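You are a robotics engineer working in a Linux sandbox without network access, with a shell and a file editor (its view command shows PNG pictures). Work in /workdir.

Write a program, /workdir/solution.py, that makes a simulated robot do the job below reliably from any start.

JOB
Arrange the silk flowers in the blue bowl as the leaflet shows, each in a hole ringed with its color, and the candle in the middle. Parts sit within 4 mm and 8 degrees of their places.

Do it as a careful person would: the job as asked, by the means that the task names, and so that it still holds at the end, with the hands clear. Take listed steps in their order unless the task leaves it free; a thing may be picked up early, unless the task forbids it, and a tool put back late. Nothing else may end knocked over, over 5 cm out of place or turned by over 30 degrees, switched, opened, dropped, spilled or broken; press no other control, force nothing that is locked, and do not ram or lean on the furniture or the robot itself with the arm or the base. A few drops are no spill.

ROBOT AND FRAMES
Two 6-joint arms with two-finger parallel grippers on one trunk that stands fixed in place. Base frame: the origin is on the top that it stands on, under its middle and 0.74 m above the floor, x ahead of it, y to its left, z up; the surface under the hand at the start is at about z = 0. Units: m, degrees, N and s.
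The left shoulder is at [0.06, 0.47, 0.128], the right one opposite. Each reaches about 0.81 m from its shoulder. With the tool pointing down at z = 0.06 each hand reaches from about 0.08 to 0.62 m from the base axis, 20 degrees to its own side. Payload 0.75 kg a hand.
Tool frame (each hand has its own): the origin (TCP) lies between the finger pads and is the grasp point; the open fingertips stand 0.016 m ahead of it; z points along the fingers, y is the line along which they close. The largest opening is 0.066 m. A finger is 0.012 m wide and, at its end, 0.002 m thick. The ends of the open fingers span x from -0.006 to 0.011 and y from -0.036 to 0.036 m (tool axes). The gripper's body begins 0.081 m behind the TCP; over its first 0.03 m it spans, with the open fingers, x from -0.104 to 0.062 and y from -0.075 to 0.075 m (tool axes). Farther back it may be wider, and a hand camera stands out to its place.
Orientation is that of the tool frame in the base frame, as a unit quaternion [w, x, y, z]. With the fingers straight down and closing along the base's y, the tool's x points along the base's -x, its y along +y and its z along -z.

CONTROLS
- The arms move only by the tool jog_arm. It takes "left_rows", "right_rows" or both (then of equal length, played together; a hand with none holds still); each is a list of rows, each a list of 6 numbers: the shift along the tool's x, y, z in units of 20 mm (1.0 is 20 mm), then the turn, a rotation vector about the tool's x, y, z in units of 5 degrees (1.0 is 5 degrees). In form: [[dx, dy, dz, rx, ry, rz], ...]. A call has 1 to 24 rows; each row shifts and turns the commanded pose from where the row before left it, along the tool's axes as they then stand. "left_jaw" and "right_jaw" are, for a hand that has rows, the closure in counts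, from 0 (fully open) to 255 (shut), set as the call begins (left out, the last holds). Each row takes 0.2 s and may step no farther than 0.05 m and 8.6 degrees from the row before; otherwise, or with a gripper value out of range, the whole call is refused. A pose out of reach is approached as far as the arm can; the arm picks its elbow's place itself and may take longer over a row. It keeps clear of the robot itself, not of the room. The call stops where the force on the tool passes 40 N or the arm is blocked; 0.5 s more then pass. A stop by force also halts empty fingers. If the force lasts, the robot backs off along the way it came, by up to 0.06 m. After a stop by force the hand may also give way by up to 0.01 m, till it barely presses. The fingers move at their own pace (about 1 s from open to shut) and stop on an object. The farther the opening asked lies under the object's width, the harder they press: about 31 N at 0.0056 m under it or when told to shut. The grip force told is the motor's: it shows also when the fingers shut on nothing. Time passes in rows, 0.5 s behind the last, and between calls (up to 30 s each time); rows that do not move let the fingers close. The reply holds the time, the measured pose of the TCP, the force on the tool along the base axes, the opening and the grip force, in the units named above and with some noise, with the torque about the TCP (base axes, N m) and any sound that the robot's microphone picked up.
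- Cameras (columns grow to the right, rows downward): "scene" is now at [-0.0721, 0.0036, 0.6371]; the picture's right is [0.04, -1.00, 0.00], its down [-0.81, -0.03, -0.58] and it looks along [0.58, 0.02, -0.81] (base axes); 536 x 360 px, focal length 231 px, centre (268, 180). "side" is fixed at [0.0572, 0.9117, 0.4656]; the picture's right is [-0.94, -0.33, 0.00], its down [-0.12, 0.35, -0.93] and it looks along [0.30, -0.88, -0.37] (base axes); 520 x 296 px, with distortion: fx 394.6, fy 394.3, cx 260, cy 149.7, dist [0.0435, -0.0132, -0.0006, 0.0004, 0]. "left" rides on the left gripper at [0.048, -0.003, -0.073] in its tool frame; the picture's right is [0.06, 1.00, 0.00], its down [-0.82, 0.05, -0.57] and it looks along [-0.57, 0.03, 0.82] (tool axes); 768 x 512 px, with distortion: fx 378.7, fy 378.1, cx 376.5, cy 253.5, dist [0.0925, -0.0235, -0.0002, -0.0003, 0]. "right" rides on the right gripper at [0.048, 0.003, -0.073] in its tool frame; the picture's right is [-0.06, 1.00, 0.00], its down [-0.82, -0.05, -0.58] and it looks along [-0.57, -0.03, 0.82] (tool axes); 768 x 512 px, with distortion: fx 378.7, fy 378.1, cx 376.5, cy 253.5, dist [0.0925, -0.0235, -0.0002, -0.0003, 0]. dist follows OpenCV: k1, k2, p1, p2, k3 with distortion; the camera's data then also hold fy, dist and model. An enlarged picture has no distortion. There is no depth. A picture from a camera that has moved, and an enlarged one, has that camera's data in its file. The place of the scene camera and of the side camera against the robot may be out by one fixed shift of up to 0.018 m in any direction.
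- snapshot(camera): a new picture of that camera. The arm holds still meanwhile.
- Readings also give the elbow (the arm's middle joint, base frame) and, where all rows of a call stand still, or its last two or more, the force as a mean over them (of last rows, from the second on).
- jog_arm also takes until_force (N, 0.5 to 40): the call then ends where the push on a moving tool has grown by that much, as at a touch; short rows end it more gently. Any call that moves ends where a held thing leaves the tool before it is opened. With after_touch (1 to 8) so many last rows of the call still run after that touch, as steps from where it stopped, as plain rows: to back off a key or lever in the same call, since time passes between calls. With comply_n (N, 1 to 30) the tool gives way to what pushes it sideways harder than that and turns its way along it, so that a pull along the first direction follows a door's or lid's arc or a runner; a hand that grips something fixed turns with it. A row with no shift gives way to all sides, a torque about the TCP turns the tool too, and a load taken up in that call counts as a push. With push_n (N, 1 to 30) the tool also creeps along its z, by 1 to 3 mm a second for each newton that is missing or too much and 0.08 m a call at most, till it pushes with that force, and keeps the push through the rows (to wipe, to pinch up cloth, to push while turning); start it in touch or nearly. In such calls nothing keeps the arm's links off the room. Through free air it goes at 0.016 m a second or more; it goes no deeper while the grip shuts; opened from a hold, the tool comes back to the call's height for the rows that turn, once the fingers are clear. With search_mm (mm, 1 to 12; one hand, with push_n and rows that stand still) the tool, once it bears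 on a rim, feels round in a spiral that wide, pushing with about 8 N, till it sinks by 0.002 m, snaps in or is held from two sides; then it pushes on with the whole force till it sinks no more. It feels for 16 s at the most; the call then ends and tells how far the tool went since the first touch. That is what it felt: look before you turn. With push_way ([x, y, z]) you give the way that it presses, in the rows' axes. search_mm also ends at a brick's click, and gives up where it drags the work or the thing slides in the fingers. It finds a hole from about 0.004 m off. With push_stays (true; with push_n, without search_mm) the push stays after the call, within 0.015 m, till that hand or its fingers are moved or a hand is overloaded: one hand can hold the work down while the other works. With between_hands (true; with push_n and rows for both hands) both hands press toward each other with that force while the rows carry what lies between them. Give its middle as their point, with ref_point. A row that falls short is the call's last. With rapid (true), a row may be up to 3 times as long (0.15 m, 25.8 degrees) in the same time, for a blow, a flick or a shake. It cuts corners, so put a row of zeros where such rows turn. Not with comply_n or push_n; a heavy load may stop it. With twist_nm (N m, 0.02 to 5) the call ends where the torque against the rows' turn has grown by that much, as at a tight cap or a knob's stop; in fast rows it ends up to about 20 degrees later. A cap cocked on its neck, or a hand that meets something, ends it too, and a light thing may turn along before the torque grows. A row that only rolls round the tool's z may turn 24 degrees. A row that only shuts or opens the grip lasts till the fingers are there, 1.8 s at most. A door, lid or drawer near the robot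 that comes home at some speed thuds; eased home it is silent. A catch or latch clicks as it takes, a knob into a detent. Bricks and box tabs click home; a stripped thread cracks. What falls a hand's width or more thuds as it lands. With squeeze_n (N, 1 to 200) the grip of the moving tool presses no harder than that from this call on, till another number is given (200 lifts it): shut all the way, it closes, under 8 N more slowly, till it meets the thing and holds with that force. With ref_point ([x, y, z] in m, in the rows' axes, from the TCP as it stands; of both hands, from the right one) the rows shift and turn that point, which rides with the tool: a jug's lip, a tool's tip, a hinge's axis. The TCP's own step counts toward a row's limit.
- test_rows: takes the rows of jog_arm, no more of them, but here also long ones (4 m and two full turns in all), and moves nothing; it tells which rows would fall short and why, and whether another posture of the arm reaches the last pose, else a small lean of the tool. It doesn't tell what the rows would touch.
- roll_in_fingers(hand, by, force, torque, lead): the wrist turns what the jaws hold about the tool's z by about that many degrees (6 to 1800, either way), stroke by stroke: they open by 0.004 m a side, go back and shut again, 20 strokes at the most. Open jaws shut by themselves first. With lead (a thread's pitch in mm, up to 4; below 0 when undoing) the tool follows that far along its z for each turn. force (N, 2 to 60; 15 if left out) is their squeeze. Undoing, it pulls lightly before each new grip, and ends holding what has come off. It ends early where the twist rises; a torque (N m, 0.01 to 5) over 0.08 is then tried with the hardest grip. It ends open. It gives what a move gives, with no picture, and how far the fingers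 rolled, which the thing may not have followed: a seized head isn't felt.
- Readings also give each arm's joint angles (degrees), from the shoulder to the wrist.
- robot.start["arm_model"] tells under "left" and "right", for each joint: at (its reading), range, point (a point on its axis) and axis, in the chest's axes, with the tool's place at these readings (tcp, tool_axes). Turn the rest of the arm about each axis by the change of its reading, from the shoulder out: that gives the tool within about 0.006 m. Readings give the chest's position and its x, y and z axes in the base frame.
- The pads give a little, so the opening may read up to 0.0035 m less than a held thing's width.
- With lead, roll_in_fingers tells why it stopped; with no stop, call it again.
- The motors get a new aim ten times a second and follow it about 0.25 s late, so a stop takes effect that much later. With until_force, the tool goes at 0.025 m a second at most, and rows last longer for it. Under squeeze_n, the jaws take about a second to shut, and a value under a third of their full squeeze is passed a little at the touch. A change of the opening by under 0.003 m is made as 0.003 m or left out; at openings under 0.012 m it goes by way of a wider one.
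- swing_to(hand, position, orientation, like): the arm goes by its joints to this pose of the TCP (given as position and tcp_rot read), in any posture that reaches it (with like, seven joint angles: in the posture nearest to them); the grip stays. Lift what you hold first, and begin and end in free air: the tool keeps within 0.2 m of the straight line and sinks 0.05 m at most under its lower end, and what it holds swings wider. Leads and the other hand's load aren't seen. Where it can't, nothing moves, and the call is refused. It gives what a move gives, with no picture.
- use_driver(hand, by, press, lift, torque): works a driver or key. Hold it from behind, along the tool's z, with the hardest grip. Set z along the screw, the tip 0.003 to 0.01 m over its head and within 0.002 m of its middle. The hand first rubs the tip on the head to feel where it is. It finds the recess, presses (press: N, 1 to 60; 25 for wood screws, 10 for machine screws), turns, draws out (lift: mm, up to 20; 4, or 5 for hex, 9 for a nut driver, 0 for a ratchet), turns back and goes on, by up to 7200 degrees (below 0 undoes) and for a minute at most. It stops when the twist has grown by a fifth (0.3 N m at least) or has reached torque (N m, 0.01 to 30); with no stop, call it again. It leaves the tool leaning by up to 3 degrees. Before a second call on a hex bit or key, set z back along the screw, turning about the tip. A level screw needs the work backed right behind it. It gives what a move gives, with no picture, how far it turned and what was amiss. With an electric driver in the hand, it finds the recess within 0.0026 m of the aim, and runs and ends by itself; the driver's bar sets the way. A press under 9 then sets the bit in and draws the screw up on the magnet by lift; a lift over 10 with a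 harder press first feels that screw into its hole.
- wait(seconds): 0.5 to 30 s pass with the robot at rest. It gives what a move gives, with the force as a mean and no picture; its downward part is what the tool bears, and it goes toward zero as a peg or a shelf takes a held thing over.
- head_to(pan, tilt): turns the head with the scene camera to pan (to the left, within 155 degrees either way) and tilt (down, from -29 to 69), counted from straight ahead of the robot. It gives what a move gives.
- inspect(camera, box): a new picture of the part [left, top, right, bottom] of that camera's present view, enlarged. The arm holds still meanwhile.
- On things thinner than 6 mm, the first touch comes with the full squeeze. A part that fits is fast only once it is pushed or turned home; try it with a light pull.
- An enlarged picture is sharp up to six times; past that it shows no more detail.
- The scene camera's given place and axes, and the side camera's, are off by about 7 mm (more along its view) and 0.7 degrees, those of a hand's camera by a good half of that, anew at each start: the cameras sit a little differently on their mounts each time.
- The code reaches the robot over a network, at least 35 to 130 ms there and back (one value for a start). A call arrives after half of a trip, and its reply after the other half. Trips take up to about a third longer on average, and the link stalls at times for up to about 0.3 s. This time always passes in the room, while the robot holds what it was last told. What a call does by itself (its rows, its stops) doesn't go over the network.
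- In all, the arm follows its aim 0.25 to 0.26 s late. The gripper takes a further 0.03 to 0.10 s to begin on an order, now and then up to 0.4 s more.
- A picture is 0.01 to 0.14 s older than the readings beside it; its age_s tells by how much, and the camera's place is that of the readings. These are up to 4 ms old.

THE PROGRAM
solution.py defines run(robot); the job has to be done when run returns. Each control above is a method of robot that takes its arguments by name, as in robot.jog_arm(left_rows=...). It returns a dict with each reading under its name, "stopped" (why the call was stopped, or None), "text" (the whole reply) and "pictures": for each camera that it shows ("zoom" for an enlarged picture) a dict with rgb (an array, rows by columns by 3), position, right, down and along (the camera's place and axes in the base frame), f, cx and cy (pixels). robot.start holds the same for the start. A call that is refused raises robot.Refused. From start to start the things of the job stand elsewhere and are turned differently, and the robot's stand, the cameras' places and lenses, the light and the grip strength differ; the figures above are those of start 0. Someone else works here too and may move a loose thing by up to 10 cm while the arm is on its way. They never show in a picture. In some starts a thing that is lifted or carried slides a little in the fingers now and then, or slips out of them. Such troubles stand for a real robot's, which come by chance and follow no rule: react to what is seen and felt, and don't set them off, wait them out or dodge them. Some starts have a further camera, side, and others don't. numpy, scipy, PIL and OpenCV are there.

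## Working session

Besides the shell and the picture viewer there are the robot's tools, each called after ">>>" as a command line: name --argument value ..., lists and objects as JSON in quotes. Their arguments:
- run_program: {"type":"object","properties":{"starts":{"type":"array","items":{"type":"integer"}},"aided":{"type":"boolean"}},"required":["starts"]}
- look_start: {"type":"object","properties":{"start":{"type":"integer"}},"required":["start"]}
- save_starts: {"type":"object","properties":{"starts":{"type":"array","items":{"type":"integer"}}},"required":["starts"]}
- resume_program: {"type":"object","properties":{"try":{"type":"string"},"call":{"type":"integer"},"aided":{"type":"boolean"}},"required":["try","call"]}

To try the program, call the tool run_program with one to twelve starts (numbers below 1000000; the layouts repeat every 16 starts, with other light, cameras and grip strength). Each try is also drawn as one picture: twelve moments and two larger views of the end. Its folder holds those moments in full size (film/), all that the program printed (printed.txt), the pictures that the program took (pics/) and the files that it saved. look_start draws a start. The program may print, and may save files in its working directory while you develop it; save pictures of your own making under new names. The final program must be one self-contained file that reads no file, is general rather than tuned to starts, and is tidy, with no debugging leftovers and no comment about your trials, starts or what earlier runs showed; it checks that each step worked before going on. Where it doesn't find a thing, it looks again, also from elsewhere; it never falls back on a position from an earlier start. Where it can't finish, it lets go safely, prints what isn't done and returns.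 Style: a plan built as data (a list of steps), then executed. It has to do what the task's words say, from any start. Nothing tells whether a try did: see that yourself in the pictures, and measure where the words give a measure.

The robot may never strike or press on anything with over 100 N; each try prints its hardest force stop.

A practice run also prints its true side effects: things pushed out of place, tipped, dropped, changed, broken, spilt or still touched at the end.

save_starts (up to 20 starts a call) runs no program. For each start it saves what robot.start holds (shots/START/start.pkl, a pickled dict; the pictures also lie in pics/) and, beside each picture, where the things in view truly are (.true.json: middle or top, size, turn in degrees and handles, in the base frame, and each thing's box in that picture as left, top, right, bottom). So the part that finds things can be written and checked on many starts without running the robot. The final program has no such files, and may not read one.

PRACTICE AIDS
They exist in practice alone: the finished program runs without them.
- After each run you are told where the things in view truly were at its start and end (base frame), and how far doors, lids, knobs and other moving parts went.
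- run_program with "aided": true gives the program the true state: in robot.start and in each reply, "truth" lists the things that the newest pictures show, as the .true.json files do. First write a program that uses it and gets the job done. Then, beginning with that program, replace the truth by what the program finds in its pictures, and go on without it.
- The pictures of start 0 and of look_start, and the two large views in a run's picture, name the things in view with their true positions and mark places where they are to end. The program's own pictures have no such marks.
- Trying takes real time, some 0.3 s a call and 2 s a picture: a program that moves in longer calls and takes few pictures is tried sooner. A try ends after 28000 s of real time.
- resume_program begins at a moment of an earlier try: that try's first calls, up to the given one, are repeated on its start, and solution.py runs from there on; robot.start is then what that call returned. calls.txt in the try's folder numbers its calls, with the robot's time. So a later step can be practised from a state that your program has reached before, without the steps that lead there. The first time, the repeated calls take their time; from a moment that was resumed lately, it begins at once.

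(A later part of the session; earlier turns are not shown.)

```bash
cd /workdir/dev; ls -la; wc -l *.py; cat s1_base.py
```

```text
total 672
drwxr-xr-x 2 agent agent   4096 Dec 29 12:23 .
drwxr-xr-x 8 agent agent   4096 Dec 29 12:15 ..
-rw-r--r-- 1 agent agent   2951 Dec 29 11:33 an1.py
-rw-r--r-- 1 agent agent   1914 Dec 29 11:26 an2.py
-rw-r--r-- 1 agent agent   2824 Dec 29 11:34 an3.py
-rw-r--r-- 1 agent agent   1520 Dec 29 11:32 an4.py
-rw-r--r-- 1 agent agent    909 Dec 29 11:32 an5.py
-rw-r--r-- 1 agent agent    100 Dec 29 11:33 an6.py
-rw-r--r-- 1 agent agent   1029 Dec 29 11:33 an7.py
-rw-r--r-- 1 agent agent 527653 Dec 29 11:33 cal.pkl
-rw-r--r-- 1 agent agent   1496 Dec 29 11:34 cal10.py
-rw-r--r-- 1 agent agent   4112 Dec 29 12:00 col1.py
-rw-r--r-- 1 agent agent   1052 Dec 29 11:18 exp1.py
-rw-r--r-- 1 agent agent   1435 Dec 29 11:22 exp2.py
-rw-r--r-- 1 agent agent   3439 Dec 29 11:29 exp3.py
-rw-r--r-- 1 agent agent   1970 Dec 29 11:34 exp4.py
-rw-r--r-- 1 agent agent   4608 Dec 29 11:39 exp5.py
-rw-r--r-- 1 agent agent   2114 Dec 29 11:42 exp6.py
-rw-r--r-- 1 agent agent   2099 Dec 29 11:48 feas.py
-rw-r--r-- 1 agent agent   4728 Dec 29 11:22 kin0.py
-rw-r--r-- 1 agent agent   1658 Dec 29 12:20 load.py
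-rw-r--r-- 1 agent agent  22495 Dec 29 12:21 s1_base.py
-rw-r--r-- 1 agent agent  12287 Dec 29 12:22 s2_sight.py
-rw-r--r-- 1 agent agent  12423 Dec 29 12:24 s3_find.py
-rw-r--r-- 1 agent agent   3041 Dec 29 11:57 s4_cell.py
-rw-r--r-- 1 agent agent    515 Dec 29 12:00 sheet.py
-rw-r--r-- 1 agent agent   1209 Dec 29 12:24 tsticks.py
   48 an1.py
   28 an2.py
   37 an3.py
   20 an4.py
   12 an5.py
    3 an6.py
   12 an7.py
   23 cal10.py
   51 col1.py
   20 exp1.py
   23 exp2.py
   50 exp3.py
   23 exp4.py
   43 exp5.py
   34 exp6.py
   30 feas.py
   78 kin0.py
   26 load.py
  524 s1_base.py
  251 s2_sight.py
  233 s3_find.py
   68 s4_cell.py
    8 sheet.py
   19 tsticks.py
 1664 total
"""Builds the silk flower centerpiece: frog into the bowl, nine flowers into the frog, then the candle.

The arms and cameras are first calibrated on the frog's coloured rings.  Every flower is then found
in the pictures, taken by its head, measured in the hand and pushed into its hole along the hole's axis.
"""
from dataclasses import dataclass, field, replace
from functools import cached_property

import cv2
import numpy as np
from scipy.ndimage import maximum_filter
from scipy.optimize import least_squares
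from scipy.sparse.csgraph import dijkstra
from scipy.spatial.transform import Rotation

cv2.setNumThreads(1)
UP = np.array([0.0, 0.0, 1.0])
FAR = 3.0
TABLE_LOW, TABLE_HIGH = np.array([-0.04, -0.66]), np.array([0.76, 0.68])
RNG = np.random.default_rng(0)


class Setback(Exception):
    """A step went wrong in a way that a new look and a new try may mend."""


# ---------------------------------------------------------------- the parts

@dataclass(frozen=True)
class Kind:
    """A stick-shaped part. Lengths run along its axis from the end that goes into the frog."""
    name: str
    length: float
    stem_radius: float
    bare: float          # the stem has no leaves up to here
    head: float          # middle of the head, where the part is held
    head_radius: float
    head_half: float     # half of the head's length
    grip_width: float    # opening that is read when the head is held
    lying_slope: float   # rise of the axis, in degrees, when the part lies on the table
    stem_colour: str
    head_colour: str


MUM = Kind("white chrysanthemum", 0.119, 0.00325, 0.045, 0.102, 0.022, 0.015, 0.036, 12, "green", "white")
ROSE = Kind("red rose", 0.120, 0.00325, 0.045, 0.103, 0.020, 0.016, 0.032, 11, "green", "red")
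TULIP = Kind("yellow tulip", 0.179, 0.00325, 0.092, 0.158, 0.016, 0.021, 0.023, 5, "green", "yellow")
CANDLE = Kind("candle", 0.190, 0.0095, 0.165, 0.165, 0.008, 0.020, 0.013, 0, "ivory", "ivory")
FLOWERS = (MUM, ROSE, TULIP)

FROG_RADIUS, FROG_HEIGHT, CUP_RADIUS, CUP_HEIGHT = 0.0555, 0.030, 0.0145, 0.024
RING_INNER, RING_OUTER = 0.0065, 0.0092
BOWL_RADIUS, BOWL_HEIGHT, BOWL_FLOOR = 0.083, 0.071, 0.047
HOLDER_LENGTHS, HOLDER_WIDTH, HOLDER_HEIGHT = (0.204, 0.272), 0.064, 0.035
LEAFLET_WIDTH, LEAFLET_HEIGHT, LEAFLET_LEAN = 0.42, 0.29, np.radians(24)


@dataclass(frozen=True)
class Hole:
    """A hole of the frog, in the frame of the frog's top."""
    kind: Kind
    bearing: float
    radius: float
    lean: float
    height: float = 0.0
    depth: float = 0.028

    def frame(self):
        """Frame at the mouth, with z pointing out of the hole."""
        turn = rot_z(np.radians(self.bearing))
        return pose(turn @ rot_y(np.radians(self.lean)), turn @ [self.radius, 0, self.height])


RINGED_HOLES = [Hole(kind, first + 120 * k, radius, lean)
                for kind, first, radius, lean in ((MUM, 0, 0.0445, 24), (ROSE, 60, 0.0445, 24), (TULIP, 30, 0.025, 12))
                for k in range(3)]
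HOLES = RINGED_HOLES + [Hole(CANDLE, 0, 0, 0, CUP_HEIGHT, 0.026)]


# ---------------------------------------------------------------- geometry (all of it works on stacks, too)

def rot_about(angle, i, j):
    angle = np.asarray(angle, float)
    out = np.zeros(angle.shape + (3, 3))
    out[..., 3 - i - j, 3 - i - j] = 1
    out[..., i, i] = out[..., j, j] = np.cos(angle)
    out[..., j, i] = np.sin(angle)
    out[..., i, j] = -out[..., j, i]
    return out


def rot_x(angle):
    return rot_about(angle, 1, 2)


def rot_y(angle):
    return rot_about(angle, 2, 0)


def rot_z(angle):
    return rot_about(angle, 0, 1)


def pose(rotation=np.eye(3), position=(0.0, 0.0, 0.0)):
    rotation, position = np.asarray(rotation, float), np.asarray(position, float)
    out = np.zeros(np.broadcast_shapes(rotation.shape[:-2], position.shape[:-1]) + (4, 4))
    out[..., :3, :3], out[..., :3, 3], out[..., 3, 3] = rotation, position, 1
    return out


def shift(x=0.0, y=0.0, z=0.0):
    return pose(position=np.stack(np.broadcast_arrays(x, y, z), -1))


def nudge(six):
    """Pose made of a shift and a rotation vector."""
    return pose(cv2.Rodrigues(np.array(six[3:], float))[0], six[:3])


def inverse(frame):
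    back = np.swapaxes(frame[..., :3, :3], -1, -2)
    return pose(back, -(back @ frame[..., :3, 3:])[..., 0])


def apply(frame, points):
    return np.asarray(points, float) @ np.swapaxes(frame[..., :3, :3], -1, -2) + frame[..., None, :3, 3]


def norm(vectors):
    return np.sqrt(np.sum(np.square(vectors), -1))


def unit(vectors):
    return np.asarray(vectors, float) / (norm(vectors)[..., None] + 1e-12)


def angle_between(a, b):
    return np.degrees(np.arccos(np.clip(np.sum(unit(a) * unit(b), -1), -1, 1)))


def direction(bearing, rise=0.0):
    bearing, rise = np.broadcast_arrays(bearing, rise)
    return np.stack([np.cos(rise) * np.cos(bearing), np.cos(rise) * np.sin(bearing), np.sin(rise)], -1)


def frame_along(position, z, x_hint=(0.01, 0.003, 1.0)):
    """Frame with the given z axis whose x axis is as near as can be to the hint."""
    z = unit(z)
    x = unit(x_hint - z * np.sum(z * x_hint, -1)[..., None])
    return pose(np.stack([x, np.cross(z, x), np.broadcast_to(z, x.shape)], -1), position)


def grid(*axes):
    """All combinations of the values on the axes, as one flat array for each axis."""
    return [a.ravel() for a in np.meshgrid(*axes, indexing="ij")]


# ---------------------------------------------------------------- solids and the model of the table

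class Cylinder:
    def __init__(self, a, b, radius):
        a, b = np.asarray(a, float), np.asarray(b, float)
        self.middle, self.axis, self.half, self.radius = (a + b) / 2, unit(b - a), norm(b - a) / 2, radius
        self.reach = np.hypot(self.half, radius)

    def distance(self, points):
        offset = points - self.middle
        along = offset @ self.axis
        out = np.sqrt(np.maximum(np.einsum("ij,ij->i", offset, offset) - along * along, 0)) - self.radius
        over = np.abs(along) - self.half
        return np.minimum(np.maximum(out, over), 0) + np.hypot(np.maximum(out, 0), np.maximum(over, 0))

    def span(self, eye, rays):
        """Distances along the unit rays at which they go in and come out."""
        start = eye - self.middle
        along, way = start @ self.axis, rays @ self.axis + 1e-9
        a, b = 1 - way * way + 1e-8, np.sum(rays * start, -1) - along * way
        root = np.sqrt(np.maximum(b * b - a * (norm(start) ** 2 - along * along - self.radius ** 2), 0))
        cap = self.half / np.abs(way)
        return np.maximum((-b - root) / a, -along / way - cap), np.minimum((-b + root) / a, -along / way + cap)


class Box:
    def __init__(self, frame, size):
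        self.frame, self.half = frame, np.asarray(size) / 2
        self.middle, self.reach = frame[:3, 3], norm(self.half)

    def distance(self, points):
        out = np.abs((points - self.middle) @ self.frame[:3, :3]) - self.half
        return np.minimum(out.max(-1), 0) + norm(np.maximum(out, 0))

    def span(self, eye, rays):
        """Distances along the unit rays at which they go in and come out."""
        start, way = (eye - self.middle) @ self.frame[:3, :3], rays @ self.frame[:3, :3] + 1e-9
        side = self.half / np.abs(way)
        return (-start / way - side).max(-1), (-start / way + side).min(-1)


def upright(position, low, high, radius):
    return Cylinder([position[0], position[1], low], [position[0], position[1], high], radius)


def gaps(points, solids, limit=0.1):
    """Distance of each point from the nearest solid, up to the limit."""
    flat = points.reshape(-1, 3)
    out, square = np.full(len(flat), limit), np.einsum("ij,ij->i", flat, flat)
    for solid in solids:
        near = np.flatnonzero(square - 2 * flat @ solid.middle < (solid.reach + limit) ** 2 - solid.middle @ solid.middle)
        if len(near):
            out[near] = np.minimum(out[near], solid.distance(flat[near]))
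    return out.reshape(points.shape[:-1])


def ranges(eye, rays, solids):
    """How far each unit ray gets before it meets one of the solids."""
    out = np.full(rays.shape[:-1], FAR)
    for solid in solids:
        near, far = solid.span(eye, rays)
        out = np.where((near < far) & (far > 0), np.minimum(out, near), out)
    return out


@dataclass(eq=False)
class Stick:
    """A flower or the candle: its lower end and the direction from there to its head."""
    kind: Kind
    tip: np.ndarray
    axis: np.ndarray
    score: float = 0.0
    fit: np.ndarray = None    # how well its stem, its lower end and its head fit the pictures (0 to 1)

    @property
    def plausible(self):
        return self.fit[0] > 0.2 and self.fit[2] > 0.2

    def at(self, along):
        return self.tip + np.multiply.outer(along, self.axis)

    @property
    def head(self):
        return self.at(self.kind.head)

    def frame(self):
        return frame_along(self.tip, self.axis)

    def moved(self, frame):
        return replace(self, tip=apply(frame, [self.tip])[0], axis=frame[:3, :3] @ self.axis)

    def solids(self):
        kind = self.kind
        neck = self.at(kind.head - kind.head_half)
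        return [Cylinder(self.tip, neck, kind.stem_radius), Cylinder(neck, self.at(kind.length), kind.head_radius)]

    def balls(self):
        """Rows of x, y, z and radius."""
        kind = self.kind
        along = np.linspace(kind.stem_radius, kind.head - kind.head_half, 9)
        return np.vstack([np.c_[self.at(along), np.full(9, kind.stem_radius)], np.r_[self.head, kind.head_radius]])


def frog_solids(frog):
    top, axis = frog[:3, 3], frog[:3, 2]
    return [Cylinder(top - axis * FROG_HEIGHT, top, FROG_RADIUS), Cylinder(top, top + axis * CUP_HEIGHT, CUP_RADIUS)]


def seated(hole, frog):
    """The part of that hole as it stands when it is home."""
    mouth = frog @ hole.frame()
    return Stick(hole.kind, mouth[:3, 3] - mouth[:3, 2] * hole.depth, mouth[:3, 2])


@dataclass
class Table:
    """What is known of the things on the table."""
    bowl: np.ndarray = None      # x and y of its middle
    frog: np.ndarray = None      # frame of its top
    leaflet: np.ndarray = None   # frame at the middle of its lower edge, x pointing behind it
    holders: list = field(default_factory=list)
    loose: list = field(default_factory=list)
    filled: list = field(default_factory=list)

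    def bowl_solids(self):
        if self.bowl is None:
            return []
        return [upright(self.bowl, 0.045, BOWL_HEIGHT, BOWL_RADIUS), upright(self.bowl, 0, 0.045, 0.062)]

    def leaflet_solids(self):
        if self.leaflet is None:
            return []
        panel = self.leaflet @ pose(rot_y(LEAFLET_LEAN)) @ shift(0.02, 0, LEAFLET_HEIGHT / 2)
        return [Box(panel, (0.04, LEAFLET_WIDTH, LEAFLET_HEIGHT)),
                Box(self.leaflet @ shift(0.14, 0, 0.07), (0.14, LEAFLET_WIDTH, 0.14))]

    def placed(self):
        return [seated(hole, self.frog) for hole in self.filled]

    def fixed_solids(self):
        return self.holders + self.leaflet_solids() + self.bowl_solids() + ([] if self.frog is None else frog_solids(self.frog))

    def solids(self, without=None):
        return self.fixed_solids() + [s for stick in self.loose + self.placed() if stick is not without for s in stick.solids()]


# ---------------------------------------------------------------- the arms

UPPER_ARM, UPPER_BEND, FOREARM, HAND = np.hypot(0.3, 0.06), np.arctan2(0.06, 0.3), 0.3, 0.1997
JOINT_LOW = np.radians([-60, -60, 28, -168, 14, -168])     # inside the real ranges and off the singular postures
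JOINT_HIGH = np.radians([150, 66, 170, 168, 120, 168])
JOINT_COST = np.array([1.0, 1.0, 0.8, 0.4, 0.4, 0.3])
PARKED = np.radians([0, -35, 85, 0, 100, 0])
FULL_OPENING = 0.066
STILL = [0.0] * 6
PAD = np.array([0.002, 0.0, 0.003])    # where a held thing's axis should pass, in the tool frame

# Balls that cover a finger (x, y beyond the pad, z, radius) and the rest of the hand (x, y, z, radius).
FINGER_BALLS = np.array([(x, y, z, r) for xs, y, z, r in (
    ((0.000, 0.006), 0.001, 0.014, 0.002), ((-0.002, 0.006), 0.003, 0.007, 0.003),
    ((-0.004, 0.007), 0.0045, 0.0, 0.004), ((-0.007, 0.007), 0.0075, -0.01, 0.006),
    ((-0.009, 0.009), 0.011, -0.022, 0.008), ((-0.012, 0.010), 0.015, -0.036, 0.011),
    ((-0.017, 0.017), 0.016, -0.051, 0.013), ((-0.009, 0.009), 0.016, -0.068, 0.013)) for x in xs])
BRACKET_BALLS = np.array([(-0.088, -0.008, -0.116, 0.023), (-0.088, 0.008, -0.116, 0.023), (-0.055, 0, -0.125, 0.024)])
BODY_BALLS = np.array([(x, y, -0.089, 0.018) for x in (-0.014, 0.01) for y in np.linspace(-0.065, 0.065, 6)]
                      + [(0.05, 0, -0.081, 0.015), (-0.01, 0, -0.12, 0.034), (-0.01, 0, -0.16, 0.038)])
ROBOT_SOLIDS = [Cylinder([0.02, 0, 0], [-0.06, 0, 0.3], 0.032), upright((0.02, 0), 0, 0.025, 0.052)] + [
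    solid for y in (-0.47, 0.47) for solid in (upright((0.06, y), 0, 0.02, 0.11), upright((0.06, y), 0, 0.15, 0.075),
                                               Box(shift(-0.07, y, 0.04), (0.14, 0.12, 0.08)))]
HEAD_SOLID = Cylinder([-0.06, 0, 0.3], [-0.13, 0, 0.7], 0.07)
ROOM_LOW, ROOM_HIGH = np.array([-0.2, -0.76, 0.0]), np.array([0.8, 0.78, 1.5])


def hand_balls(opening, load=None):
    finger = FINGER_BALLS + [0, opening / 2, 0, 0]
    return np.vstack([BRACKET_BALLS, BODY_BALLS, finger, finger * [1, -1, 1, 1]] + ([] if load is None else [load]))


def finger_solids(tool, opening):
    return [Box(tool @ shift(0.001, side * (opening + thick) / 2, (back + front) / 2), (wide, thick + 0.004, front - back))
            for side in (-1, 1) for back, front, wide, thick in
            ((0.003, 0.019, 0.024, 0.007), (-0.012, 0.003, 0.032, 0.014), (-0.07, -0.012, 0.05, 0.026))]


class Kinematics:
    def __init__(self, name):
        self.name = name
        self.sign = -1.0 if name == "left" else 1.0
        self.shoulder = np.array([0.06, -0.47 * self.sign, 0.128])

    def chain(self, q):
        """Tool pose, elbow and wrist."""
        waist = rot_z(self.sign * q[..., 0])
        elbow = self.shoulder + (waist @ rot_y(q[..., 1] + UPPER_BEND))[..., 2] * UPPER_ARM
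        forearm = waist @ rot_y(q[..., 1] + q[..., 2])
        wrist = elbow + forearm[..., 2] * FOREARM
        tool = forearm @ rot_z(self.sign * q[..., 3]) @ rot_y(q[..., 4]) @ rot_z(self.sign * q[..., 5])
        return pose(tool, wrist + tool[..., 2] * HAND), elbow, wrist

    def forward(self, q):
        return self.chain(q)[0]

    def backward(self, tool):
        """Joint angles with the elbow up and the wrist bent down. Out of reach, the elbow comes out straight."""
        wrist = tool[..., :3, 3] - tool[..., :3, 2] * HAND - self.shoulder
        waist = np.arctan2(wrist[..., 1], wrist[..., 0])
        bend = np.arccos(np.clip((norm(wrist) ** 2 - UPPER_ARM ** 2 - FOREARM ** 2) / (2 * UPPER_ARM * FOREARM), -1, 1))
        upper = (np.arctan2(norm(wrist[..., :2]), wrist[..., 2])
                 - np.arctan2(FOREARM * np.sin(bend), UPPER_ARM + FOREARM * np.cos(bend)))
        rest = np.swapaxes(rot_z(waist) @ rot_y(upper + bend), -1, -2) @ tool[..., :3, :3]
        return np.stack([self.sign * waist, upper - UPPER_BEND, bend + UPPER_BEND,
                         self.sign * np.arctan2(rest[..., 1, 2], rest[..., 0, 2]),
                         np.arccos(np.clip(rest[..., 2, 2], -1, 1)),
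                         self.sign * np.arctan2(rest[..., 2, 1], -rest[..., 2, 0])], -1)

    def balls(self, q, hand):
        """Middles and radii of the balls that cover the hand and the arm."""
        tool, elbow, wrist = self.chain(q)
        links = [elbow + (wrist - elbow) * t for t in np.linspace(0, 1, 7)] + [(elbow * 3 + self.shoulder) / 4]
        return (np.concatenate([apply(tool, hand[:, :3]), np.stack(links, -2)], -2),
                np.r_[hand[:, 3], 0.055, np.full(6, 0.038), 0.05])

    def solids(self, q):
        tool, elbow, wrist = self.chain(q)
        return [Cylinder(self.shoulder, elbow, 0.06), Cylinder(elbow, wrist, 0.05),
                Box(tool @ shift(-0.02, 0, -0.11), (0.18, 0.16, 0.26))]

    def clearance(self, q, hand, solids, table=True):
        """Least gap between the arm in these postures and the solids, the room and the arm itself."""
        middles, radii = self.balls(q, hand)
        gap = np.minimum(gaps(middles, solids), (ROOM_HIGH - middles).min(-1))
        gap = np.minimum(gap, (middles - ROOM_LOW)[..., :3 if table else 2].min(-1)) - radii
        wrist, elbow = middles[..., -2:-1, :], middles[..., -8:-7, :]
        bracket = middles[..., :len(BRACKET_BALLS), :]
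        forearm = segment_distance(bracket, elbow, wrist) - BRACKET_BALLS[:, 3] - 0.01
        upper_arm = segment_distance(middles[..., :len(hand), :], self.shoulder, elbow) - hand[:, 3] - 0.045
        return np.minimum(gap.min(-1), np.minimum(forearm.min(-1), upper_arm.min(-1)))


def segment_distance(points, a, b):
    along = np.clip(np.sum((points - a) * (b - a), -1) / np.sum((b - a) ** 2, -1), 0, 1)
    return norm(points - a - along[..., None] * (b - a))


def joint_room(q):
    """How far, in degrees, a posture is from its nearest joint limit."""
    return np.degrees(np.minimum(q - JOINT_LOW, JOINT_HIGH - q).min(-1))


def stroke_room(q):
    """The same for strokes (postures along the last but one axis); none if a joint would wrap round on the way."""
    return np.where(np.abs(np.diff(q, axis=-2)).max((-1, -2)) < 0.8, joint_room(q).min(-1), -1.0)


def effort(a, b):
    return norm((a - b) * JOINT_COST)


def find_path(arm, start, goal, hand, solids, margin):
    """Postures from start to goal between which straight joint moves keep the margin, or None."""
    ends = np.array([start, goal])
    room = np.minimum(arm.clearance(ends, hand, solids) - 0.002, margin)

    def free(a, b):
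        q = np.linspace(a, b, int(effort(a, b) / 0.025) + 2)
        needed = np.minimum(margin, np.minimum(room[0] + 0.04 * effort(q, start), room[1] + 0.04 * effort(q, goal)))
        return np.all(arm.clearance(q, hand, solids) >= needed)

    if free(start, goal):
        return [goal]
    tools = arm.forward(ends)
    ways_out = np.vstack([arm.backward(step) for d in (0.05, 0.1, 0.17) for step in (shift(z=d) @ tools, tools @ shift(z=-d))])
    for count in (25, 60):
        between = start + (goal - start) * RNG.uniform(0, 1, (count, 1))
        between += RNG.normal([0, -0.3, -0.1, 0, 0, 0], [0.2, 0.25, 0.3, 0.3, 0.3, 0.3], (count, 6))
        nodes = np.vstack([ways_out, ends - [0, 0.4, 0, 0, 0, 0], between, PARKED])
        nodes = np.clip(nodes, JOINT_LOW, JOINT_HIGH)
        nodes = np.vstack([ends, nodes[arm.clearance(nodes, hand, solids) > margin]])
        cost = effort(nodes[:, None], nodes) + 0.15
        checked = set()
        for _ in range(8 * count):
            before = dijkstra(cost, indices=1, return_predecessors=True)[1]
            if before[0] < 0:
                break
            path = [0]
            while path[-1] != 1:
                path.append(before[path[-1]])
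            for edge in zip(path, path[1:]):
                if edge not in checked and not free(*nodes[list(edge)]):
                    cost[edge] = cost[edge[::-1]] = 0
                    break
                checked.add(edge)
            else:
                return list(nodes[path[1:]])
    return None


class Arm(Kinematics):
    """Drives one arm. Postures are true ones: what the motors read plus the calibrated offsets."""

    def __init__(self, robot, name):
        super().__init__(name)
        self.robot = robot
        self.offset = np.zeros(6)    # true minus read joint angles
        self.lag = np.zeros(6)       # commanded minus read joint angles, from sag and friction
        self.load = None             # balls that cover what the hand holds
        self.take(robot.start)
        self.command = self.read_pose

    def take(self, reply):
        w, x, y, z = reply[self.name + "_tcp_rot"]
        self.read_pose = pose(Rotation.from_quat([x, y, z, w]).as_matrix(), reply[self.name + "_position"])
        self.read_q = np.radians(np.delete(reply[self.name + "_joint angles"], 2))
        self.opening = reply[self.name + "_gripper_width"]
        self.force = np.array(reply[self.name + "_force"])

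    @property
    def q(self):
        return self.backward(self.read_pose) + self.offset

    @property
    def tool(self):
        return self.forward(self.q)

    def hand(self):
        return hand_balls(self.opening, self.load)

    def row_to(self, target):
        step = inverse(self.command) @ target
        self.command = target
        return np.r_[step[:3, 3] / 0.02, Rotation.from_matrix(step[:3, :3]).as_rotvec(degrees=True) / 5].tolist()

    def send(self, rows, **options):
        """Plays the rows; tells why they were stopped, if they were."""
        for first in range(0, len(rows), 24):
            reply = self.robot.jog_arm(**{self.name + "_rows": rows[first:first + 24]}, **options)
            self.take(reply)
            if reply["stopped"]:
                self.command, self.lag = self.read_pose, np.zeros(6)
                return reply["stopped"]
        return None

    def play(self, postures, step, rests=0, **options):
        """Goes through the postures by straight joint moves, the tool going at most one step a row."""
        rows, last = [], self.backward(self.command)
        for q in postures:
            q = q - self.offset + self.lag
            tools = self.forward(np.linspace(last, q, 13))
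            moves = inverse(tools[:-1]) @ tools[1:]
            turn = np.degrees(Rotation.from_matrix(moves[:, :3, :3]).magnitude().max())
            count = int(12 * max(norm(moves[:, :3, 3]).max() / step, turn / min(8.0, step * 250))) + 1
            rows += [self.row_to(tool) for tool in self.forward(np.linspace(last, q, count + 1)[1:])] + [STILL] * rests
            last = q
        return self.send(rows + [STILL], **options)

    def move(self, postures, step, rests=0):
        stopped = self.play(postures, step, rests)
        if stopped:
            raise Setback(f"the {self.name} arm was stopped on its way ({stopped})")

    def learn(self, wanted, gain=1.0):
        """Adds what the arm fell short of the wanted posture to all further commands."""
        self.lag = np.clip(self.lag + gain * (wanted - self.q), -0.09, 0.09)

    def grip(self, opening, squeeze=200):
        jaw = int(np.clip(round(255 * (1 - opening / FULL_OPENING)), 0, 255))
        self.send([STILL] * 3, squeeze_n=squeeze, **{self.name + "_jaw": jaw})
```

```bash
cd /workdir/dev; cat s2_sight.py
```

```text
# ---------------------------------------------------------------- cameras and their calibration

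def given_frame(picture):
    return pose(np.array([picture["right"], picture["down"], picture["along"]]).T, picture["position"])


def tones(rgb):
    """Red over green, green over blue and brightness, all as logarithms."""
    red, green, blue = np.moveaxis(np.log(cv2.GaussianBlur(rgb.astype(np.float32), (0, 0), 0.7) + 6), -1, 0)
    return np.stack([red - green, green - blue, (red + green + blue) / 3], -1)


def table_tone(rgb):
    tone = tones(rgb)
    return np.median(tone[np.all((tone > (0.22, 0.2, 3.7)) & (tone < (0.65, 0.6, 5.2)), -1)], 0)


def ramp(values, none, full):
    return np.clip((values - none) / (full - none), 0, 1)


# Each colour is the least of its conditions on the tones, which are counted from those of the table's wood.
COLOURS = {
    "green": lambda a, b, light: (ramp(a, -0.22, -0.48), ramp(b - a, 0.2, 0.5)),
    "red": lambda a, b, light: (ramp(a - b, 0.45, 0.8),),
    "yellow": lambda a, b, light: (ramp(b, 0.28, 0.42), ramp(a, -0.42, -0.3), ramp(light, -0.9, -0.5)),
    "white": lambda a, b, light: (ramp(abs(a + b + 0.68), 0.38, 0.18), ramp(abs(b - a), 0.2, 0.1), ramp(light, -0.9, -0.5)),
    "ivory": lambda a, b, light: (ramp(abs(a + 0.3), 0.18, 0.1), ramp(b, 0.15, 0.05), ramp(light, 0.0, 0.3)),
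    "pine": lambda a, b, light: (ramp(b - a + light / 4, 0.07, 0.14), ramp(a, -0.28, -0.22), ramp(abs(b - 0.04), 0.2, 0.14)),
    "blue": lambda a, b, light: (ramp(a + b, -0.85, -1.05),),
}


class Camera:
    def __init__(self, robot, name, arm=None):
        self.robot, self.name, self.arm = robot, name, arm
        self.error = np.zeros(6)    # true mount against the given one
        picture = robot.start["pictures"][name]
        self.mount = inverse(arm.read_pose) @ given_frame(picture) if arm else None
        self.half_field = 0.44 * np.array(picture["rgb"].shape[1::-1]) / picture["f"]
        self.table_tone = table_tone(picture["rgb"])

    def locate(self, given, offset=None, error=None):
        """True frames of the camera for the frames that the robot gave."""
        if self.arm:
            q = self.arm.backward(given @ inverse(self.mount))
            given = self.arm.forward(q + (self.arm.offset if offset is None else offset)) @ self.mount
        return given @ nudge(self.error if error is None else error)

    def snapshot(self, blockers):
        return View(self, self.robot.snapshot(camera=self.name)["pictures"][self.name], blockers)

    def enlarge(self, whole, points, blockers):
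        """Enlarged picture of that part of the whole view in which the points lie."""
        pixels = whole.project(points)[0]
        half = whole.size / 2 * np.clip((np.ptp(pixels, axis=0) / whole.size).max(), 1 / 6, 1)
        middle = np.clip((pixels.max(0) + pixels.min(0)) / 2, half, whole.size - half)
        box = np.r_[middle - half, middle + half].round(1).tolist()
        return View(self, self.robot.inspect(camera=self.name, box=box)["pictures"]["zoom"], blockers)


class View:
    """A picture, the place that it was taken from and the solids that block parts of it."""

    def __init__(self, camera, picture, blockers):
        self.camera, self.rgb, self.given, self.blockers = camera, picture["rgb"], given_frame(picture), blockers
        self.size = np.array(self.rgb.shape[1::-1])
        self.focal = np.array([picture["f"], picture.get("fy", picture["f"])])
        self.centre = np.array([picture["cx"], picture["cy"]]) - 0.5
        self.bend = picture.get("dist", (0.0, 0.0))[:2]
        self.frame = camera.locate(self.given)
        self.maps = {}

    @property
    def eye(self):
        return self.frame[:3, 3]

    def stretch(self, flat):
        square = flat[..., :1] ** 2 + flat[..., 1:] ** 2
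        return 1 + square * (self.bend[0] + square * self.bend[1])

    def project(self, points):
        """Pixels and depths of the points."""
        local = (points - self.eye) @ self.frame[:3, :3]
        flat = np.clip(local[..., :2] / np.maximum(local[..., 2:], 1e-4), -1.5, 1.5)
        return flat * self.stretch(flat) * self.focal + self.centre, local[..., 2]

    def sample(self, image, points):
        """Values of the image at the points, zero outside it, and the depths of the points."""
        pixels, depths = self.project(points)
        rows = np.resize(pixels.astype(np.float32), (depths.size // 1024 + 1, 1024, 2))
        values = cv2.remap(image, rows, None, cv2.INTER_LINEAR).reshape((-1,) + image.shape[2:])
        return values[:depths.size].reshape(depths.shape + image.shape[2:]), depths

    @cached_property
    def tones(self):
        return np.moveaxis(tones(self.rgb) - self.camera.table_tone, -1, 0)

    @cached_property
    def free_depth(self):
        """How deep the camera sees at each pixel."""
        columns, rows = np.meshgrid(*[np.arange(1.5, n, 4) for n in self.size])
        bent = (np.stack([columns, rows], -1) - self.centre) / self.focal
        flat = bent / self.stretch(bent / self.stretch(bent))
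        rays = unit(np.dstack([flat, np.ones(rows.shape)]))
        depth = ranges(self.eye, rays @ self.frame[:3, :3].T, self.blockers) * rays[..., 2]
        return cv2.resize(depth.astype(np.float32), self.size, interpolation=cv2.INTER_NEAREST)

    def colour(self, name, points, spot=0.0):
        """How much of the colour each point shows, and whether it is in sight.

        With a spot size, how much more of the colour there is round the point than further off.
        """
        if (name, spot) not in self.maps:
            image = np.min(COLOURS[name](*self.tones), 0)
            if spot:
                blur = spot * self.focal[0] * 0.85 / self.eye[2]
                image = cv2.GaussianBlur(image, (0, 0), blur) - cv2.blur(image, (int(9 * blur) | 1,) * 2)
            self.maps[name, spot] = np.dstack([image, self.free_depth])
        values, depths = self.sample(self.maps[name, spot], points)
        return values[..., 0], (depths > 0.02) & (depths < values[..., 1] + 0.004)


def plane(frame, half, step):
    """Square raster in the frame's x-y plane, rows along y."""
    line = np.arange(-round(half / step), round(half / step) + 1) * step
    x, y = np.meshgrid(line, line)
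    return apply(frame, np.stack([x, y, 0 * x], -1))


RING_PLACES = np.array([hole.frame()[:3, 3] for hole in RINGED_HOLES])
RING_REDNESS = np.array([{MUM: -1, ROSE: 1, TULIP: 0}[hole.kind] for hole in RINGED_HOLES])


def ring_maps(view, frame, half, step):
    """How much each place on the frame's plane looks like the middle of a ring, and how red that ring is."""
    rgb = view.sample(view.rgb.astype(np.float32), plane(frame, half + 0.011, step))[0] + 15
    redness = np.log(rgb[..., 0] / rgb[..., 1])
    radius = norm(plane(pose(), 0.011, step))
    ring = (np.clip((radius - RING_INNER) / step + 0.5, 0, 1) * np.clip((RING_OUTER - radius) / step + 0.5, 0, 1)).astype(np.float32)
    mask = ((radius > 0.004) & (radius < 0.0108)).astype(np.float32)
    match = np.nan_to_num(cv2.matchTemplate(redness, ring, cv2.TM_CCOEFF_NORMED, mask=mask), posinf=0, neginf=0)
    return np.where(np.abs(match) > 1, 0, match), cv2.matchTemplate(redness, ring / ring.sum(), cv2.TM_CCORR)


def match_rings(view, frog, reach, turn):
    """Score and places of the ring pattern that fits best within that reach and turn (degrees) of the frog."""
    step, spare = 0.001, 50
    match, redness = ring_maps(view, frog, reach + spare * step, step)
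    match = cv2.dilate(match, np.ones((3, 3)))
    maps = {sign: match + 0.2 * sign * np.clip(redness, 0, 0.8) * (match > 0.4) for sign in (-1, 0, 1)}
    size, best = len(match) - 2 * spare, (-np.inf, None)
    for angle, scale in zip(*grid(np.radians(np.arange(-turn, turn + 1, 2)), (0.94, 0.97, 1.0, 1.03, 1.06))):
        places = RING_PLACES @ rot_z(angle).T * scale
        cells = np.round(places[:, :2] / step).astype(int) + spare
        total = sum(maps[sign][y:y + size, x:x + size] for (x, y), sign in zip(cells, RING_REDNESS))
        row, column = np.unravel_index(total.argmax(), total.shape)
        if total[row, column] > best[0]:
            best = total[row, column], apply(frog, places + (np.array([column, row, size // 2]) - size // 2) * step)
    return best


@dataclass(eq=False)
class Sighting:
    """The rings that a view shows: their numbers and the rays to them in the camera's frame."""
    view: View
    rings: np.ndarray
    rays: np.ndarray

    def misses(self, camera_frame, frog):
        local = apply(inverse(camera_frame) @ frog, RING_PLACES[self.rings])
        return (local - self.rays * local[:, 2:])[:, :2].ravel()

    def miss(self, frog):
        return np.sqrt(np.mean(self.misses(self.view.frame, frog) ** 2))


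def sight_rings(view, frog, reach, turn):
    step, rings, rays = 0.00025, [], []
    for number, place in enumerate(match_rings(view, frog, reach, turn)[1]):
        frame = pose(frog[:3, :3], place)
        match = ring_maps(view, frame, 0.003, step)[0]
        row, column = np.unravel_index(match.argmax(), match.shape)
        if match.max() > 0.6 and 0 < min(row, column) and max(row, column) < len(match) - 1:
            peak = [at + (a - c) / (2 * (a - 2 * b + c) - 1e-9) for at, (a, b, c) in
                    ((column, match[row, column - 1:column + 2]), (row, match[row - 1:row + 2, column]))]
            local = apply(inverse(view.frame) @ frame, [np.r_[np.array(peak) - len(match) // 2, 0] * step])[0]
            rings.append(number)
            rays.append(local / local[2])
    return Sighting(view, np.array(rings, int), np.reshape(rays, (-1, 3)))


RING_NOISE = 0.0003
FLAT_SPREAD = np.array([0.05, 0.05, 0.0005, 0.002, 0.002, 0.5])    # how well a frog that stands on something is known


def fit_frog(sightings, frog, spread=FLAT_SPREAD):
    """Frame of the frog that fits the sightings, and the number of rings that agree with it."""
    def misses(x):
        return np.concatenate([s.misses(s.view.frame, frog @ nudge(x * spread)) for s in sightings]) / RING_NOISE

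    x = least_squares(lambda x: np.r_[misses(x), x], np.zeros(6), loss="soft_l1").x
    return frog @ nudge(x * spread), int(np.sum(norm(misses(x).reshape(-1, 2)) < 4))


def levelled(frog, height):
    return pose(rot_z(np.arctan2(frog[1, 0], frog[0, 0])), [frog[0, 3], frog[1, 3], height])


@dataclass
class Stand:
    """The frog standing level at one place, and the sightings of it there."""
    height: float
    frog: np.ndarray
    sightings: list


def calibrate(cameras, stands):
    """Fits the joint offsets, the camera mounts and the frog's frames to all sightings."""
    hand_spread, head_spread = np.r_[np.full(6, 0.03), np.full(3, 0.003), np.full(3, 0.006)], np.full(12, 0.011)
    spread = np.concatenate([hand_spread if c.arm else head_spread for c in cameras] + [FLAT_SPREAD] * len(stands))
    seen = [[(n, s) for n, stand in enumerate(stands) for s in stand.sightings if s.view.camera is c] for c in cameras]
    guesses = [levelled(stand.frog, stand.height) for stand in stands]

    def split(x):
        errors, moves = np.split(x * spread, [12 * len(cameras)])
        return errors.reshape(-1, 2, 6), [guess @ nudge(move) for guess, move in zip(guesses, moves.reshape(-1, 6))]

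    def misses(x):
        errors, frogs = split(x)
        out = [x * RING_NOISE]
        for camera, error, pairs in zip(cameras, errors, seen):
            frames = camera.locate(np.reshape([s.view.given for _, s in pairs], (-1, 4, 4)), *error)
            out += [s.misses(frame, frogs[n]) for frame, (n, s) in zip(frames, pairs)]
        return np.concatenate(out) / RING_NOISE

    errors, frogs = split(least_squares(misses, np.zeros(len(spread))).x)
    for camera, (offset, error), pairs in zip(cameras, errors, seen):
        camera.error = error
        if camera.arm:
            camera.arm.offset = offset
        for _, sighting in pairs:
            sighting.view.frame = camera.locate(sighting.view.given)
    for stand, frog in zip(stands, frogs):
        stand.frog = frog
    miss, stand, worst = max(((s.miss(stand.frog), stand, s) for stand in stands for s in stand.sightings), key=lambda m: m[0])
    if miss > 4 * RING_NOISE:
        stand.sightings.remove(worst)
        calibrate(cameras, stands)
```

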